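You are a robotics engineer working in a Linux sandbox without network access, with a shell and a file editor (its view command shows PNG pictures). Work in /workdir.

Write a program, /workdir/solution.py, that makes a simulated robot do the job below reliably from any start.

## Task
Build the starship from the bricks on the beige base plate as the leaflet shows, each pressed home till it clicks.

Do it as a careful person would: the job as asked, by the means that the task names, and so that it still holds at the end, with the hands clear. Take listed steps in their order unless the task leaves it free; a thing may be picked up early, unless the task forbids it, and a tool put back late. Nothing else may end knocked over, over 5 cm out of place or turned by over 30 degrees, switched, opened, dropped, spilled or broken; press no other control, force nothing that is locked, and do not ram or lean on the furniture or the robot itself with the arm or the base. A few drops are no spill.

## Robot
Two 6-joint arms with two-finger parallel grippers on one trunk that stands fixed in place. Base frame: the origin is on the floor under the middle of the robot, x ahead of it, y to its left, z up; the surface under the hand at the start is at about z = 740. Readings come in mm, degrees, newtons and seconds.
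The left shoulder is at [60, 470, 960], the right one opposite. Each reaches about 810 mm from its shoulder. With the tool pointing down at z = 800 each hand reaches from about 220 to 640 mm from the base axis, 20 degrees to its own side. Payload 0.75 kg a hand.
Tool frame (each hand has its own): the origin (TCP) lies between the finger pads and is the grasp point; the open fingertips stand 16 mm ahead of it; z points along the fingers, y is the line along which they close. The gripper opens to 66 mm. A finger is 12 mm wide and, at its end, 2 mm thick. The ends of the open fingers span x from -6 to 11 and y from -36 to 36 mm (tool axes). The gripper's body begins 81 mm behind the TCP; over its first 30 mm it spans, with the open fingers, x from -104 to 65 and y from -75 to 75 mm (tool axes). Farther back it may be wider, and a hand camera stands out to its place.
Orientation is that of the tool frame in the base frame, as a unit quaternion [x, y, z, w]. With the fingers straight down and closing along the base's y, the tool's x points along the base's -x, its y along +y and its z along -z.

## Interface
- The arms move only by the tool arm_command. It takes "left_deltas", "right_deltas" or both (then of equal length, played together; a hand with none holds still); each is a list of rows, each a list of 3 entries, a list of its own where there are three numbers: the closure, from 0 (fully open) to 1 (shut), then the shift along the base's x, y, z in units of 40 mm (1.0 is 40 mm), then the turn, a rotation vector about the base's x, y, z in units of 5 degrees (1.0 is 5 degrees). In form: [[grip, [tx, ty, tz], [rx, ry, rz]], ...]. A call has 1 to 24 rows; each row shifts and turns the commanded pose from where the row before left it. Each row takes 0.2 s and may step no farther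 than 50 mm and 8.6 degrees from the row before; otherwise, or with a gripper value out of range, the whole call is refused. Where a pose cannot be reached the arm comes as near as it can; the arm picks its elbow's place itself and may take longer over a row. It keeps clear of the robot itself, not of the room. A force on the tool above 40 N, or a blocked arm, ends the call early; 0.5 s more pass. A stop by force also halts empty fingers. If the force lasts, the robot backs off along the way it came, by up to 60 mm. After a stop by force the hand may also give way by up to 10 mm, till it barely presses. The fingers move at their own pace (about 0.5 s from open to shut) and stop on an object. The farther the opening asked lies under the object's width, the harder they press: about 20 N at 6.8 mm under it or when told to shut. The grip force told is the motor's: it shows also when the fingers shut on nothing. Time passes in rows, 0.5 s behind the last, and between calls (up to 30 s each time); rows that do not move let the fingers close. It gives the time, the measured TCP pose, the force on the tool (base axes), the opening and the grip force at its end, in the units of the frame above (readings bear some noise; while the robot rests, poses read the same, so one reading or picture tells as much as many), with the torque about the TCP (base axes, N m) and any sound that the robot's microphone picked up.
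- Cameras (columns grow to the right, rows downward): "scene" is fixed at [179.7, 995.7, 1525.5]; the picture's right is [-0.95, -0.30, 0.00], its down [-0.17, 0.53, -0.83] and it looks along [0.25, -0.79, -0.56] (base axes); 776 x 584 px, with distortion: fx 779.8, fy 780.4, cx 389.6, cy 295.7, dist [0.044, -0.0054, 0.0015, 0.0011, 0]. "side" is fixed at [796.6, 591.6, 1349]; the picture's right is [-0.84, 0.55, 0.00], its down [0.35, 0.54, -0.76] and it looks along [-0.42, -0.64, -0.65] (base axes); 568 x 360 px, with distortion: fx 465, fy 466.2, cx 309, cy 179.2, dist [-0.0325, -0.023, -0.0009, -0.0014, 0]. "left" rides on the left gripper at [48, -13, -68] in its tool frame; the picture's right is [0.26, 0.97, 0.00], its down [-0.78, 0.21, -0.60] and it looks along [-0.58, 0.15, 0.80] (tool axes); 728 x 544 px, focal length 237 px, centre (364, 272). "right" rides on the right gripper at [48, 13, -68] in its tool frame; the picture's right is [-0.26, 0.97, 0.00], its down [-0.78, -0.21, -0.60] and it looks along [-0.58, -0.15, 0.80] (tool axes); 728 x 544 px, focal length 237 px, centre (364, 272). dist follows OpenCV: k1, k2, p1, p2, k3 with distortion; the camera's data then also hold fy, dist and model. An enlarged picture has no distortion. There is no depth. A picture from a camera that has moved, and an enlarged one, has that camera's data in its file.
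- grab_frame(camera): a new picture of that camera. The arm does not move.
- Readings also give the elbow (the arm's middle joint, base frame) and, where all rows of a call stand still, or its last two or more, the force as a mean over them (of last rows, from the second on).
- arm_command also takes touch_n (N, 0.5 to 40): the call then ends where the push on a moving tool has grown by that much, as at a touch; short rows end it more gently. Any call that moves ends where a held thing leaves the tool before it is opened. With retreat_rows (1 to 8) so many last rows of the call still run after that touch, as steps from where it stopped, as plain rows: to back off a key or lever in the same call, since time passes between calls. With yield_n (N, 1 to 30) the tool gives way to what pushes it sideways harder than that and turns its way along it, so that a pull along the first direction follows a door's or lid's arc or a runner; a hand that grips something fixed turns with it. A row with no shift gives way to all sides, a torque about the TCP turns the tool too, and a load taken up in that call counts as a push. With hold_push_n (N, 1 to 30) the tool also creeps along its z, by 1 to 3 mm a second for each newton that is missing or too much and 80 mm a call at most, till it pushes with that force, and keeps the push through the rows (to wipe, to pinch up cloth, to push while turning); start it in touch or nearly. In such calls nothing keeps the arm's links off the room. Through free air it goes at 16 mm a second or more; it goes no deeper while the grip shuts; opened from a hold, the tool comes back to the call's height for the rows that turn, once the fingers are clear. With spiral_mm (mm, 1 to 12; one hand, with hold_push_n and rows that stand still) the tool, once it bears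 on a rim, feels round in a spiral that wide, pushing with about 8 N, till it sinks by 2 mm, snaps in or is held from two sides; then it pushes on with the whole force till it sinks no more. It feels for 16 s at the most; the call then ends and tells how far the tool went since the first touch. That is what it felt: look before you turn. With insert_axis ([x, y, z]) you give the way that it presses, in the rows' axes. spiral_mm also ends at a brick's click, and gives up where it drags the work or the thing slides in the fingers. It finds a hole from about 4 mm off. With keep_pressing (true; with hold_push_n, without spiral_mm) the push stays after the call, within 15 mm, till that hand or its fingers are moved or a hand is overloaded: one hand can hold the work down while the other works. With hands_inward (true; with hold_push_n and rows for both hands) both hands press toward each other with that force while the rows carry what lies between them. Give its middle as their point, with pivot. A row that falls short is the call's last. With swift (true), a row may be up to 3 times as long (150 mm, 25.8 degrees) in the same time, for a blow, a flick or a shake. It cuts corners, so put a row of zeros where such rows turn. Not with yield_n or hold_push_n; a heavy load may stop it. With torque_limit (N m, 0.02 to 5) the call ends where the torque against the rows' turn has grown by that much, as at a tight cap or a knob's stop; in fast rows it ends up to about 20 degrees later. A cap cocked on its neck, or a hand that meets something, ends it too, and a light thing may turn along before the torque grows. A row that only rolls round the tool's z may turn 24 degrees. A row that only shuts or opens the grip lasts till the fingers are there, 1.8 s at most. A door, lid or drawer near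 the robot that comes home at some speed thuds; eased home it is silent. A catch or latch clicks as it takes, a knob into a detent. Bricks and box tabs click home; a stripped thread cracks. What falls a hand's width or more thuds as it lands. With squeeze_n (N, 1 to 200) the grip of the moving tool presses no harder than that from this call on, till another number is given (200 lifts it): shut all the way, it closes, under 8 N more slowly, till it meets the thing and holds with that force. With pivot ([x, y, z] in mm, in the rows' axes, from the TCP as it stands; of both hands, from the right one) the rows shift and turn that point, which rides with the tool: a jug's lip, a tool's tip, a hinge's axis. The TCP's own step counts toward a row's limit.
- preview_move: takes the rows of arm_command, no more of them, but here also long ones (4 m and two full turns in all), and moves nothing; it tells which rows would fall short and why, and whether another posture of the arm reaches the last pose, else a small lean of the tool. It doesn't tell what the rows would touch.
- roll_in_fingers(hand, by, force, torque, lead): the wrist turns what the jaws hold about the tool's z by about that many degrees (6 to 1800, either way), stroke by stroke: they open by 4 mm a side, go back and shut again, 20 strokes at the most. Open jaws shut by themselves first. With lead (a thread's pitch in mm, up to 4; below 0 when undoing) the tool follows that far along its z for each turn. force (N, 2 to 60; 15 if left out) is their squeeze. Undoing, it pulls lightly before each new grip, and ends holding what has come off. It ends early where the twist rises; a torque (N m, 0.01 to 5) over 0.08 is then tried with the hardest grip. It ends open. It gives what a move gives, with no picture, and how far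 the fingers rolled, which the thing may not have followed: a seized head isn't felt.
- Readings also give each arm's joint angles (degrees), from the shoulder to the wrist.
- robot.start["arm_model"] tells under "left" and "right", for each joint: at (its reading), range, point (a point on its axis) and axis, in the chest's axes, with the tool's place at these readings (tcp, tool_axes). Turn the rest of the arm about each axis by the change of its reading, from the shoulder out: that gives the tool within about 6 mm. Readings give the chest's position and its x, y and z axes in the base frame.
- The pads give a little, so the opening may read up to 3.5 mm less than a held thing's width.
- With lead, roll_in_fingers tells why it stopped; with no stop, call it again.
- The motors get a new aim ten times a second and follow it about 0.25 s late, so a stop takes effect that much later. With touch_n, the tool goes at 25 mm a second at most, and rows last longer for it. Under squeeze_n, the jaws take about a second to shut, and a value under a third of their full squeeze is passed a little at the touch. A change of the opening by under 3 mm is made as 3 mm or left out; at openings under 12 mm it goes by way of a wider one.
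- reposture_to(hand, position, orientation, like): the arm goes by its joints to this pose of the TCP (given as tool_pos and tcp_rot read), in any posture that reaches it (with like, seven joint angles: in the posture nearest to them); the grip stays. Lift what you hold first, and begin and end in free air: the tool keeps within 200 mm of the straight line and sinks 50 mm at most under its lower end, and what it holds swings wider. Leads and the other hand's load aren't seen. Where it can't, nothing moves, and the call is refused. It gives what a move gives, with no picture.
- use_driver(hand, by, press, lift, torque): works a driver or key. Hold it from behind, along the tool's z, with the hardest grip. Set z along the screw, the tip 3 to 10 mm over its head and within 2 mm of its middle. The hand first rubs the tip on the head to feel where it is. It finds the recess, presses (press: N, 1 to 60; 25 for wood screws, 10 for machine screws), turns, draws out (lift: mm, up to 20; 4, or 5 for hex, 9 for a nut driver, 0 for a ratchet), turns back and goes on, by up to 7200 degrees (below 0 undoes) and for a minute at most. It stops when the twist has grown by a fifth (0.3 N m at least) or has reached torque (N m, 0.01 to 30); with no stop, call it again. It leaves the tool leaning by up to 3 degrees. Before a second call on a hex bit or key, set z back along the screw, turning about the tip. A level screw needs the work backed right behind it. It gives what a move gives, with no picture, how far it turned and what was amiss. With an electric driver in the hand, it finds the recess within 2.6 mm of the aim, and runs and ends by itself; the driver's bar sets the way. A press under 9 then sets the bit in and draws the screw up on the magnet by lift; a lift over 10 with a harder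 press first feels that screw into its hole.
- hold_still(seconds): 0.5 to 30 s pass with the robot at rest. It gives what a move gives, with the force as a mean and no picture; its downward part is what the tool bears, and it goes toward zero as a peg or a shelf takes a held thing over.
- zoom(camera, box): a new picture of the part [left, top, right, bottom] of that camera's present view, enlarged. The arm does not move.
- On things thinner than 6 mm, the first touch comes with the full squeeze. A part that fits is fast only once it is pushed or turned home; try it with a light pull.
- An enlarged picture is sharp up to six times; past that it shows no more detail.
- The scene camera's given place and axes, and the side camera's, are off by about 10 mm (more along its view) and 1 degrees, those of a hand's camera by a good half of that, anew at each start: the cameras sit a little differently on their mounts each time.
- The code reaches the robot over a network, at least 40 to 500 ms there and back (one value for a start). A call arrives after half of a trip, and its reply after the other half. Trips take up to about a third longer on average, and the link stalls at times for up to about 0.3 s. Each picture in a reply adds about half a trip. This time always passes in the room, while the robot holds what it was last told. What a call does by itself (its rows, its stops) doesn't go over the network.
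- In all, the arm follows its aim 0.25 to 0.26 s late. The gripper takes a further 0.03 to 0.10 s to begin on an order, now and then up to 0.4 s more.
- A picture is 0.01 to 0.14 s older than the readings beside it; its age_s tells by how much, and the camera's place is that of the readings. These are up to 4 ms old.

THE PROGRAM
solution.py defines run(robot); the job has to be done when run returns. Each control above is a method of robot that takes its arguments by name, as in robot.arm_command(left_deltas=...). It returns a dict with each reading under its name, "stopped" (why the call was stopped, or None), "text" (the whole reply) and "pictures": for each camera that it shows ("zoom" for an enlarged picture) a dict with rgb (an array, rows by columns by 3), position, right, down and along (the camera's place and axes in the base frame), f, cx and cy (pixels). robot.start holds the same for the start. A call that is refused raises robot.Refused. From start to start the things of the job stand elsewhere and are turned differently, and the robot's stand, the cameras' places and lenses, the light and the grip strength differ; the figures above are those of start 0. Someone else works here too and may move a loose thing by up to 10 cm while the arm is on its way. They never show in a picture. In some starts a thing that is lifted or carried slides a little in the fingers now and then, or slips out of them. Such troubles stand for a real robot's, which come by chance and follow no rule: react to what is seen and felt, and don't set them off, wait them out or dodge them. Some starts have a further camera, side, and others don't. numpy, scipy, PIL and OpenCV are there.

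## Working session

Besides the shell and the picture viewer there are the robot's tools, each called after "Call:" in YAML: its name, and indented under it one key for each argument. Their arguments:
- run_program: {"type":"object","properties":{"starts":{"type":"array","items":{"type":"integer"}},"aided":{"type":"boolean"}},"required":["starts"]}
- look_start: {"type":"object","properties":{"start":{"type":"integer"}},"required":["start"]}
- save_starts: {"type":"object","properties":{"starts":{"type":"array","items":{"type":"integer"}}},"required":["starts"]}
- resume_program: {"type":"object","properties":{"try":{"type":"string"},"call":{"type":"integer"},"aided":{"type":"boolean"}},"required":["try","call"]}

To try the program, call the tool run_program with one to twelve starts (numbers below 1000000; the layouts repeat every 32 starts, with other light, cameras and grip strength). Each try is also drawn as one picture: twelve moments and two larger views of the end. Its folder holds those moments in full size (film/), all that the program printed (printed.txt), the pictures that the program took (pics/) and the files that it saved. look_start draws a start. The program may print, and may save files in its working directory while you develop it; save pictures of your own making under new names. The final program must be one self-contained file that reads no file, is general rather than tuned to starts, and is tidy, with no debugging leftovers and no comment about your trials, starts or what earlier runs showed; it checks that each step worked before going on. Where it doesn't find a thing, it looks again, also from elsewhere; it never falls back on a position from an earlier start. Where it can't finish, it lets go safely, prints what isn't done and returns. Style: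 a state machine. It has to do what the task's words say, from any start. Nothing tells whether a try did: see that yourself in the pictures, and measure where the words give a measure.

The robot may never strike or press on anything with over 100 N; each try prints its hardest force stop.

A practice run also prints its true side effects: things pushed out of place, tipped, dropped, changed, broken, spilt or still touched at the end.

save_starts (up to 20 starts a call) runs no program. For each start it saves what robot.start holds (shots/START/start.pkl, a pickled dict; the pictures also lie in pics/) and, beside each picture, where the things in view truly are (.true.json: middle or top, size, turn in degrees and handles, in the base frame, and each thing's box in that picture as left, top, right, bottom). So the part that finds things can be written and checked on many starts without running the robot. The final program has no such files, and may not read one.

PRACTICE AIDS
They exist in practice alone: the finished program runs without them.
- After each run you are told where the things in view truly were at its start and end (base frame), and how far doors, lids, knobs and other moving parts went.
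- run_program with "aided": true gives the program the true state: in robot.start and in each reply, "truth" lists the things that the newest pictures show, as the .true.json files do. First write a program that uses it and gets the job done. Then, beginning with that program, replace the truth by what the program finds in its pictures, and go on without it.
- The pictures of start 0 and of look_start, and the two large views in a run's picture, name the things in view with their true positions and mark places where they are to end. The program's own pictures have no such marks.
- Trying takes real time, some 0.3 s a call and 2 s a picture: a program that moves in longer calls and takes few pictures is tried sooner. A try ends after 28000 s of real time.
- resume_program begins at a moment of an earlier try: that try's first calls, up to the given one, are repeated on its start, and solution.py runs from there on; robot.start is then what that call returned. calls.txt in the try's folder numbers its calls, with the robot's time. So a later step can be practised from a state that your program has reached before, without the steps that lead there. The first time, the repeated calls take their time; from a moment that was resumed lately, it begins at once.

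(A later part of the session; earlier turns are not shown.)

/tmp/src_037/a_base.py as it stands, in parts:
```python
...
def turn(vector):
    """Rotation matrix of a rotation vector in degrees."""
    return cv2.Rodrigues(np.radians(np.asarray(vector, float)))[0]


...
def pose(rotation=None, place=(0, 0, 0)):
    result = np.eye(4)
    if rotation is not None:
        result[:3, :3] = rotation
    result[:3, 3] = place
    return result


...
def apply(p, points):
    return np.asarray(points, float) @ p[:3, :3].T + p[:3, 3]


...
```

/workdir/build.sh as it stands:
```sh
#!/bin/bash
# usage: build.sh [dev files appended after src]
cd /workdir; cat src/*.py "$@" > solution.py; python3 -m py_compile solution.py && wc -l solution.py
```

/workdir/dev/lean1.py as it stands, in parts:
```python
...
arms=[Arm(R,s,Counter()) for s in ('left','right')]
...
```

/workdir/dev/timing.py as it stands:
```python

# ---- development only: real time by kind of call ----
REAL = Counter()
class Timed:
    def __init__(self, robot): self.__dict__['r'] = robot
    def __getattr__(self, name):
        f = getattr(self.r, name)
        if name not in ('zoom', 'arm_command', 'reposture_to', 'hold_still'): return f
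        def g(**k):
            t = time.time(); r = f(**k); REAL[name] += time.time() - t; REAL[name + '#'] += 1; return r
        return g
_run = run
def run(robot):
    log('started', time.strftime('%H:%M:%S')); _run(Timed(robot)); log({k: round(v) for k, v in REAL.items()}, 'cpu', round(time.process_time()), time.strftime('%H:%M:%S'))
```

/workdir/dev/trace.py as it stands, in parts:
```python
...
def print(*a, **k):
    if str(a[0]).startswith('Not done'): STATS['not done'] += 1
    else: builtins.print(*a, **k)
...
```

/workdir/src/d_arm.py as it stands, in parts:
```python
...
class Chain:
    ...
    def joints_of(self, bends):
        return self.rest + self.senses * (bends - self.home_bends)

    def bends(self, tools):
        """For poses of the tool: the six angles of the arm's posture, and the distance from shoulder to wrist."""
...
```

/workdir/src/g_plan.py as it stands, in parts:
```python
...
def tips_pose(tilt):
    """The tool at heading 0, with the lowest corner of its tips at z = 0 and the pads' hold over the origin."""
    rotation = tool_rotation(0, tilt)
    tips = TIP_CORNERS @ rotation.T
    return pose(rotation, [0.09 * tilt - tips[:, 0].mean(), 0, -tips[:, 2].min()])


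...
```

```bash
cd /workdir; for s in 7 39 71 103 48 80 112 45; do python3 dev/summ.py 038_start$s; grep HARD runs/038_start$s/log.txt | cut -c1-170; done
```

```text
== 038_start7 grip ['21.4']
  94 t 191 LAY_OUT  cost 3.1 missing [] HARD
  96 t 198 red 2x2S        No l c81.8 t45  tw29 ! DROPPED
 106 t 215 LOST  HARD
 114 t 230 red 2x2S        No l c65.8 t45  (nohold) SET_DOWN
 128 t 254 LOST  HARD
 155 t 335 blue 2x2S       No l c44.6 t35   SET_DOWN HARD
 172 t 365 blue 2x2S       No l c28.4 t-34  SET_DOWN HARD
 193 t 397 FINISH 
[94] HARD 19 [('red 2x2 slope', [628.0, 19.0, 748.0], 70, False), ('blue 2x2 slope', [640.0, 221.0, 744.0], 43, False)]
[112] HARD 19 [('blue 2x2 slope', [640.0, 221.0, 744.0], 43, False), ('red 2x2 slope', [626.0, 14.0, 748.0], 65, False)]
[153] HARD 19 [('blue 2x2 slope', [640.0, 221.0, 744.0], 43, False)]
[170] HARD 19 [('blue 2x2 slope', [380.0, 186.0, 753.0], 28, False)]
[193] HARD 19 []
== 038_start39 grip ['24.8']
  94 t 195 LAY_OUT  cost 3.1 missing [] HARD
  96 t 202 red 2x2S        No l c83.3 t44  tw29 ! DROPPED
 107 t 221 LOST  HARD
 115 t 238 blue 2x2S       No l c43.5 t29   SET_DOWN HARD
 133 t 271 blue 2x2S       No l c28.3 t-34  SET_DOWN HARD
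 149 t 298 FINISH 
[94] HARD 19 [('red 2x2 slope', [627.0, 19.0, 748.0], 70, False), ('blue 2x2 slope', [640.0, 220.0, 744.0], 44, False)]
[113] HARD 19 [('blue 2x2 slope', [640.0, 220.0, 744.0], 44, False)]
[131] HARD 19 [('blue 2x2 slope', [380.0, 206.0, 753.0], 28, False)]
[149] HARD 19 []
== 038_start71 grip ['22.5']
 106 t 225 LAY_OUT  cost 3.2 missing [] HARD HARD
 110 t 240 LOST  HARD
 137 t 325 dk 2x4          No l c11.0 t15   SET_DOWN HARD
 154 t 360 red 2x2S        No l c143.4! t50  tw14 (nohold) SET_DOWN HARD
 172 t 397 blue 2x2S       No l c43.8 t29   SET_DOWN HARD
 191 t 428 blue 2x2S       No l c28.4 t-34  SET_DOWN HARD
 207 t 454 FINISH 
[106] HARD 19 [('red 2x2 slope', [629.0, 19.0, 748.0], 73, False), ('blue 2x2 slope', [641.0, 220.0, 744.0], 44, False)]
[108] HARD 19 [('blue 2x2 slope', [641.0, 220.0, 744.0], 44, False), ('red 2x2 slope', [630.0, 17.0, 748.0], 142, True)]
[135] HARD 19 [('blue 2x2 slope', [641.0, 220.0, 744.0], 44, False), ('red 2x2 slope', [630.0, 17.0, 748.0], 142, True)]
[152] HARD 19 [('blue 2x2 slope', [641.0, 220.0, 744.0], 44, False), ('red 2x2 slope', [630.0, 17.0, 748.0], 142, True)]
[169] HARD 19 [('blue 2x2 slope', [641.0, 220.0, 744.0], 44, False)]
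[189] HARD 19 [('blue 2x2 slope', [379.0, 194.0, 753.0], 28, False)]
[207] HARD 19 []
== 038_start103 grip ['33.2']
  92 t 182 LAY_OUT  cost 3.1 missing [] HARD
  94 t 190 red 2x2S        No l c83.9 t45  tw30 (nohold) SET_DOWN HARD
 112 t 224 blue 2x2S       No l c44.0 t29   SET_DOWN HARD
 133 t 263 red 2x2S        No r c30.7 t-35  SET_DOWN HARD
 154 t 306 blue 2x2S       No l c28.4 t-34  SET_DOWN HARD
 171 t 334 FINISH 
[92] HARD 19 [('red 2x2 slope', [629.0, 19.0, 748.0], 73, False), ('blue 2x2 slope', [641.0, 220.0, 744.0], 44, False)]
[109] HARD 19 [('blue 2x2 slope', [641.0, 220.0, 744.0], 44, False), ('red 2x2 slope', [422.0, 66.0, 753.0], 31, False)]
[129] HARD 19 [('red 2x2 slope', [422.0, 66.0, 753.0], 31, False), ('blue 2x2 slope', [383.0, 184.0, 753.0], 28, False)]
[149] HARD 19 [('blue 2x2 slope', [383.0, 184.0, 753.0], 28, False)]
[171] HARD 19 []
== 038_start48 grip ['31.9']
 121 t 253 LAY_OUT  cost 2.2 missing [] HARD
 125 t 268 white 2x3S      No r c42.5 t38  tw12  SET_DOWN HARD
 144 t 303 red 2x2S        No l c38.0 t29  tw29 ! DROPPED
 154 t 318 LOST  HARD
 162 t 331 red 2x2S        No l c27.8 t29  tw14  SET_DOWN HARD
 177 t 355 FINISH 
[121] HARD 19 [('red 2x2 slope', [617.0, 133.0, 745.0], 38, False), ('white 2x3 slope', [607.0, -33.0, 752.0], 42, False)]
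[140] HARD 19 [('red 2x2 slope', [617.0, 133.0, 745.0], 38, False)]
[160] HARD 19 [('red 2x2 slope', [619.0, 129.0, 745.0], 27, False)]
[177] HARD 19 []
== 038_start80 grip ['31.8']
 112 t 255 LAY_OUT  cost 2.1 missing [] HARD
 114 t 263 white 2x3S      No r c41.5 t38  tw12  SET_DOWN HARD
 135 t 305 red 2x2S        No l c38.1 t30  tw29  SET_DOWN HARD
 150 t 332 FINISH 
[112] HARD 19 [('red 2x2 slope', [619.0, 131.0, 745.0], 38, False), ('white 2x3 slope', [608.0, -35.0, 752.0], 40, False)]
[131] HARD 19 [('red 2x2 slope', [619.0, 131.0, 745.0], 38, False)]
[150] HARD 19 []
== 038_start112 grip ['31.0']
 106 t 247 LAY_OUT  cost 2.2 missing [] HARD
 108 t 256 white 2x3S      No r c40.4 t38  tw12  SET_DOWN HARD
 127 t 296 red 2x2S        No l c38.1 t30  tw29  SET_DOWN HARD
 143 t 326 FINISH 
[106] HARD 19 [('red 2x2 slope', [619.0, 132.0, 745.0], 38, False), ('white 2x3 slope', [608.0, -33.0, 752.0], 42, False)]
[123] HARD 19 [('red 2x2 slope', [619.0, 132.0, 745.0], 38, False)]
[143] HARD 19 []
== 038_start45 grip ['29.5']
 106 t 226 LAY_OUT  cost 2.1 missing [] HARD
 110 t 239 LOST  HARD
 118 t 262 red 2x4         No l c16.6 t29  tw14  SET_DOWN HARD
 136 t 296 dk 2x4          No l c189.9! t49  tw45  MISSED
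 147 t 311 LOST  HARD
 157 t 339 red 2x2S        No l c42.2 t40  tw14 ! MISSED HARD
 173 t 366 red 2x2S        No l c35.8 t40  tw14  SET_DOWN HARD
 192 t 406 grey 2x6        No r c29.6 t-34  SET_DOWN HARD
 209 t 436 FINISH 
[106] HARD 19 [('grey 2x6', [304.0, -115.0, 746.0], 30, False), ('dark grey 2x4', [634.0, 72.0, 746.0], 49, False), ('red 2x2 slope', [616.0, 134.0, 748.0], 42, False)]
[116] HARD 19 [('grey 2x6', [304.0, -115.0, 746.0], 30, False), ('red 2x2 slope', [616.0, 134.0, 748.0], 42, False), ('dark grey 2x4', [635.0, 9.0, 746.0], 189, True)]
[134] HARD 19 [('grey 2x6', [304.0, -115.0, 746.0], 30, False), ('red 2x2 slope', [616.0, 134.0, 748.0], 42, False), ('dark grey 2x4', [635.0, 9.0, 746.0], 189, True)]
[155] HARD 19 [('grey 2x6', [304.0, -115.0, 746.0], 30, False), ('red 2x2 slope', [616.0, 134.0, 748.0], 42, False)]
[168] HARD 19 [('grey 2x6', [304.0, -115.0, 746.0], 30, False), ('red 2x2 slope', [618.0, 111.0, 745.0], 34, False)]
[188] HARD 19 [('grey 2x6', [304.0, -115.0, 746.0], 30, False)]
[209] HARD 19 []
```

```bash
cd /workdir; awk -F'[][]' '$2>=134 && $2<=156' runs/038_start45/log.txt | cut -c1-200; echo; awk -F'[][]' '$2>=96 && $2<=114' runs/038_start39/log.txt | cut -c1-200;  echo; awk -F'[][]' '$2>=114 && $2<=153' runs/038_start7/log.txt | cut -c1-200; awk -F'[][]' '$2>=154 && $2<=169' runs/038_start71/log.txt | cut -c1-200
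```

```text
[134]    id 134 [454.  51. 754.] red 2x4 0.83 [ 1.5 -1.1 -0.1] down [ 0.  0. -1.] 1.3s
[134] HARD 19 [('grey 2x6', [304.0, -115.0, 746.0], 30, False), ('red 2x2 slope', [616.0, 134.0, 748.0], 42, False), ('dark grey 2x4', [635.0, 9.0, 746.0], 189, True)]
[134] INSPECT t=290 dark grey 2x4 for None at [635.   9. 746.]: left cost 189.5! tilt 49 heading -46 twist 45 opening 41
[136]    id 136 [635.   9. 746.] dark grey 2x4 0.94 [-0.2  0.1  0.4] down [ 0. -0.  1.] 1.3s
[136] GRASP t=296 dark grey 2x4 for None at [635.   9. 747.]: left cost 189.9! tilt 49 heading -45 twist 45 opening 41 corr [-0.5  0.5  0.4]
[143]    settle True 1 [-0.5 -0.5 -0.6 -0.1  0.  -0.5]
[144]    close 6 0.0 22.8 t=308.3 width 15.8 axis [ 0. -1.  0.]
[144] MISSED t=308 
[147]    id 147 [635.   9. 747.] none 4.6s
[147] LOST t=311 
[147] SURVEY t=311 [-0.6 -0.3  0.5 -0.1  1.5 -2.4] [ 0.2 -0.2  0.3  1.1 -1.2 -3.5]
[148]      resync
[151] IDENTIFY t=322 
[153]    id 153 [635.   9. 746.] none 4.4s
[155]    id 155 [654.  -4. 746.] dark grey 2x4 0.92 [ 0.2 -7.   0.7] down [-0.  0.  1.] 1.2s
[155] HARD 19 [('grey 2x6', [304.0, -115.0, 746.0], 30, False), ('red 2x2 slope', [616.0, 134.0, 748.0], 42, False)]
[155] INSPECT t=333 red 2x2 slope for None at [616. 134. 748.]: left cost 42.1 tilt 40 heading -70 twist 14 opening 23

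[96]    id 96 [627.  19. 748.] red 2x2 slope 0.82 [ 0.8 -0.5  0.8] down [-1. -0.  0.] 2.0s
[96] GRASP t=202 red 2x2 slope for None at [629.  17. 748.]: left cost 83.3 tilt 44 heading -32 twist 29 opening 27 corr [-1.   0.8  0.8]
[103]    settle True 1 [ 1.3 -0.6  0.5 -0.2 -0.8 -0.4]
[104]    close 6 7.4 4.0 t=215.6 width 11.3 axis [0. 0. 1.]
[105]      STOPPED stopped in row 5 (left hand): the held thing left the tool; the commanded pose is now the measured one
[105]      text stopped in row 5 (left hand): the held thing left the tool; the commanded pose is now the measured one
[105] DROPPED t=217 
[107] LOST t=221 
[107] SURVEY t=221 [ 0.5  0.2 -0.6  0.5 -1.4  2.1] [-0.   0.3 -0.2 -1.7  1.3  2.2]
[108]      resync
[111] IDENTIFY t=227 
[112]      travel miss [-2.3  1.3 -6.1  0.4  0.2 -0.2] joints [37. 52. 58.  1. 32. -4.]
[113]    id 113 [628.  20. 746.] red 2x2 slope 0.85 [29.2 -2.4  2.2] down [ 0. -1.  0.] 1.8s
[113] HARD 19 [('blue 2x2 slope', [640.0, 220.0, 744.0], 44, False)]
[113] INSPECT t=230 blue 2x2 slope for None at [640. 220. 744.]: left cost 43.7 tilt 29 heading -77 twist 0 opening 24

[114]    id 114 [626.  14. 748.] red 2x2 slope 0.89 [-0.6  0.5  0.9] down [-1. -0.  0.] 1.5s
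[114] GRASP t=230 red 2x2 slope for None at [626.  14. 748.]: left cost 65.8 tilt 45 heading -42 twist 0 opening 20 corr [-1.   0.8  0.9]
[120]    settle True 0 [ 0.4 -0.  -0.2 -0.3 -0.2  0.1]
[121]    close 6 4.8 6.1 t=240.8 width 11.3 axis [0. 0. 1.]
[123]    hold False 0.89 [0. 0. 0. 0. 0. 0.] y -0.85 w 2.6 5.1
[123] SET_DOWN t=242 
[123]    setting_down 30.5 [435.  53. 780.] tilt 10 heading 0
[128]    id 128 [435.  52. 757.] none 1.3s
[128] LOST t=254 
[132]    find_plate True [ 0.1 -0.2  0.3 -0.2 -0.  -0. ]
[132] SURVEY t=265 [ 0.5  0.1 -0.4  0.5 -1.5  2.2] [ 0.   0.2 -0.  -1.8  1.1  2.2]
[136] IDENTIFY t=275 
[139]    id 139 [414. -48. 759.] none 4.0s
[141]    id 141 [455. -78. 759.] none 4.6s
[143]    id 143 [455. -85. 759.] none 4.8s
[145]    id 145 [439. -94. 759.] none 4.3s
[147]    id 147 [432. -95. 759.] none 4.7s
[151]    id 151 [435.  52. 754.] none 1.3s
[153]    id 153 [411.  25. 754.] red 2x2 slope 0.88 [-0.4 -4.3 -0.6] down [ 0.6 -0.   0.8] 1.4s
[153] HARD 19 [('blue 2x2 slope', [640.0, 221.0, 744.0], 43, False)]
[153] INSPECT t=328 blue 2x2 slope for None at [640. 221. 744.]: left cost 43.5 tilt 29 heading -77 twist 0 opening 24
[154]    id 154 [630.  17. 748.] red 2x2 slope 0.82 [-1.   1.2  1.3] down [-1. -0.  0.] 1.6s
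[154] GRASP t=360 red 2x2 slope for None at [631.  17. 748.]: left cost 143.4! tilt 50 heading -47 twist 14 opening 23 corr [-1.6  1.4  1.3]
[161]    settle True 1 [-1.   0.2 -0.7 -0.1  0.1  0. ]
[162]    close 6 3.1 6.5 t=370.8 width 11.3 axis [0. 0. 1.]
[164]    hold False 0.82 [0. 0. 0. 0. 0. 0.] y -0.85 w 3.1 6.9
[164] SET_DOWN t=372 
[164]    setting_down 30.8 [458.  53. 780.] tilt 14 heading 0
[169]    id 169 [456.  49. 757.] red 2x2 slope 0.69 [ -5.6 -11.5   2. ] down [-1. -0. -0.] 4.5s
[169] HARD 19 [('blue 2x2 slope', [641.0, 220.0, 744.0], 44, False)]
[169] INSPECT t=385 blue 2x2 slope for None at [641. 220. 744.]: left cost 43.7 tilt 30 heading -77 twist 0 opening 24
```

```bash
cat > /tmp/w/reach2.py <<'EOF'
import sys; sys.path.insert(0,'/workdir/dev')
from lean1 import *
arm=arms[0]; ch=arm.chain
for z in (744,750):
  for tilt in (40,45,50,55,60):
    row=[]
    for lim in (68.2,70,71.5):
        for r in range(800,600,-1):
            p=ch.shoulder+turn(-Z*38)@X*r; p[2]=z
            T=pose(None,p)@pose(turn(-Z*38))@tips_pose(tilt); a,s=ch.bends(T); j=ch.joints_of(a)
            if j[1]<=lim and s<598: break
        row.append((r,round(s),j[[1,2,4]].round().tolist()))
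    cam=apply(T,[66,0,-55])[2]; body=apply(T,[65,0,-81])[2]
    print(z,tilt,row,'cam z %.0f body z %.0f'%(cam,body))
print(np.hypot(628-60,450),np.hypot(635-60,461),np.hypot(654-60,459),np.hypot(615-60,436))
EOF
cd /workdir/dev; python3 /tmp/w/reach2.py; grep -h "out of reach\|short" ../runs/03*/log.txt | cut -c1-220 | sed 's/^\[[0-9]*\]//' | sort | uniq -c | sort -rn | head -12
```

```text
744 40 [(715, 584, [68.0, 42.0, 30.0]), (720, 589, [70.0, 38.0, 32.0]), (724, 593, [71.0, 35.0, 34.0])] cam z 761 body z 782
744 45 [(724, 580, [68.0, 45.0, 22.0]), (729, 585, [70.0, 41.0, 24.0]), (733, 589, [71.0, 38.0, 26.0])] cam z 753 body z 772
744 50 [(731, 577, [68.0, 47.0, 15.0]), (737, 582, [70.0, 43.0, 17.0]), (741, 586, [71.0, 40.0, 18.0])] cam z 745 body z 763
744 55 [(735, 571, [68.0, 50.0, 7.0]), (741, 577, [70.0, 47.0, 9.0]), (746, 582, [71.0, 43.0, 10.0])] cam z 737 body z 753
744 60 [(736, 565, [68.0, 53.0, 2.0]), (743, 572, [70.0, 50.0, 0.0]), (748, 577, [71.0, 47.0, 2.0])] cam z 729 body z 743
750 40 [(717, 585, [68.0, 41.0, 31.0]), (722, 590, [70.0, 37.0, 33.0]), (725, 593, [71.0, 34.0, 34.0])] cam z 767 body z 788
750 45 [(727, 583, [68.0, 43.0, 24.0]), (732, 588, [70.0, 39.0, 26.0]), (735, 591, [71.0, 37.0, 27.0])] cam z 759 body z 778
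750 50 [(733, 578, [68.0, 46.0, 16.0]), (739, 584, [70.0, 42.0, 18.0]), (743, 588, [71.0, 39.0, 19.0])] cam z 751 body z 769
750 55 [(738, 573, [68.0, 49.0, 8.0]), (744, 579, [70.0, 45.0, 10.0]), (749, 584, [71.0, 42.0, 12.0])] cam z 743 body z 759
750 60 [(739, 567, [68.0, 52.0, 1.0]), (746, 574, [70.0, 49.0, 2.0]), (751, 579, [71.0, 46.0, 3.0])] cam z 735 body z 749
724.6544003868327 736.9843960356284 750.6776938207236 705.7768769235785
      1       text right hand out of reach, approached as far as the arm can: row 9 (row 9: joint 6 at its end (1 is at the shoulder); short by 7.0 mm and 4.0 degrees)
      1       text right hand out of reach, approached as far as the arm can: row 8 (row 8: joint 2, 5 at its end (1 is at the shoulder); short by 2.0 mm and 7.0 degrees)
      1       text right hand out of reach, approached as far as the arm can: row 7 (row 7: the arm would meet the robot's body; short by 4.0 mm and 0.0 degrees)
      1       text right hand out of reach, approached as far as the arm can: row 7 (row 7: the arm would meet the robot's body; short by 11.0 mm and 0.0 degrees)
      1       text right hand out of reach, approached as far as the arm can: row 7 (row 7: joint 6 at its end (1 is at the shoulder); short by 8.0 mm and 7.0 degrees)
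      1       text right hand out of reach, approached as far as the arm can: row 7 (row 7: joint 6 at its end (1 is at the shoulder); short by 15.0 mm and 8.0 degrees)
      1       text right hand out of reach, approached as far as the arm can: row 6 (row 6: joint 2 at its end (1 is at the shoulder); short by 4.0 mm and 1.0 degrees)
      1       text right hand out of reach, approached as far as the arm can: row 5 (row 5: joint 6 at its end (1 is at the shoulder); short by 1.0 mm and 3.0 degrees)
      1       text right hand out of reach, approached as far as the arm can: row 4 (row 4: joint 5 at its end (1 is at the shoulder); short by 9.0 mm and 3.0 degrees)
      1       text right hand out of reach, approached as far as the arm can: row 4 (row 4: joint 5 at its end (1 is at the shoulder); short by 19.0 mm and 7.0 degrees)
      1       text right hand out of reach, approached as far as the arm can: row 3 (row 3: the arm would meet the robot's body; short by 5.0 mm and 0.0 degrees)
      1       text right hand out of reach, approached as far as the arm can: row 3 (row 3: joint 6 at its end (1 is at the shoulder); short by 5.0 mm and 4.0 degrees)
```

```bash
cd /workdir; rm -rf /tmp/src_039; cp -r src /tmp/src_039; ./build.sh dev/snap.py dev/trace.py dev/guard.py dev/timing.py; cat dev/guard.py; df -h /workdir | tail -1; du -sh runs
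```

```text
2751 solution.py

# ---- development only: abort guards ----
TIME_LIMIT = 4200.0
PROGRESS = [0, 0]
@wrap_(Builder, 'find_plate')
def _(inner, self):
    r = inner(self)
    if r is None: raise RuntimeError('plate lost')
    return r
@wrap_(Builder, 'again')
def _(inner, self, name, limit):
    t, n = self.arm.reply['time'], len(self.scene.built)
    if n > PROGRESS[0]: PROGRESS[:] = n, t
    if t - PROGRESS[1] > (800 if n else 1100): raise RuntimeError('no progress')
    return inner(self, name, limit)
/dev/vda        252G   20G   62G  24% /
18G	runs
```

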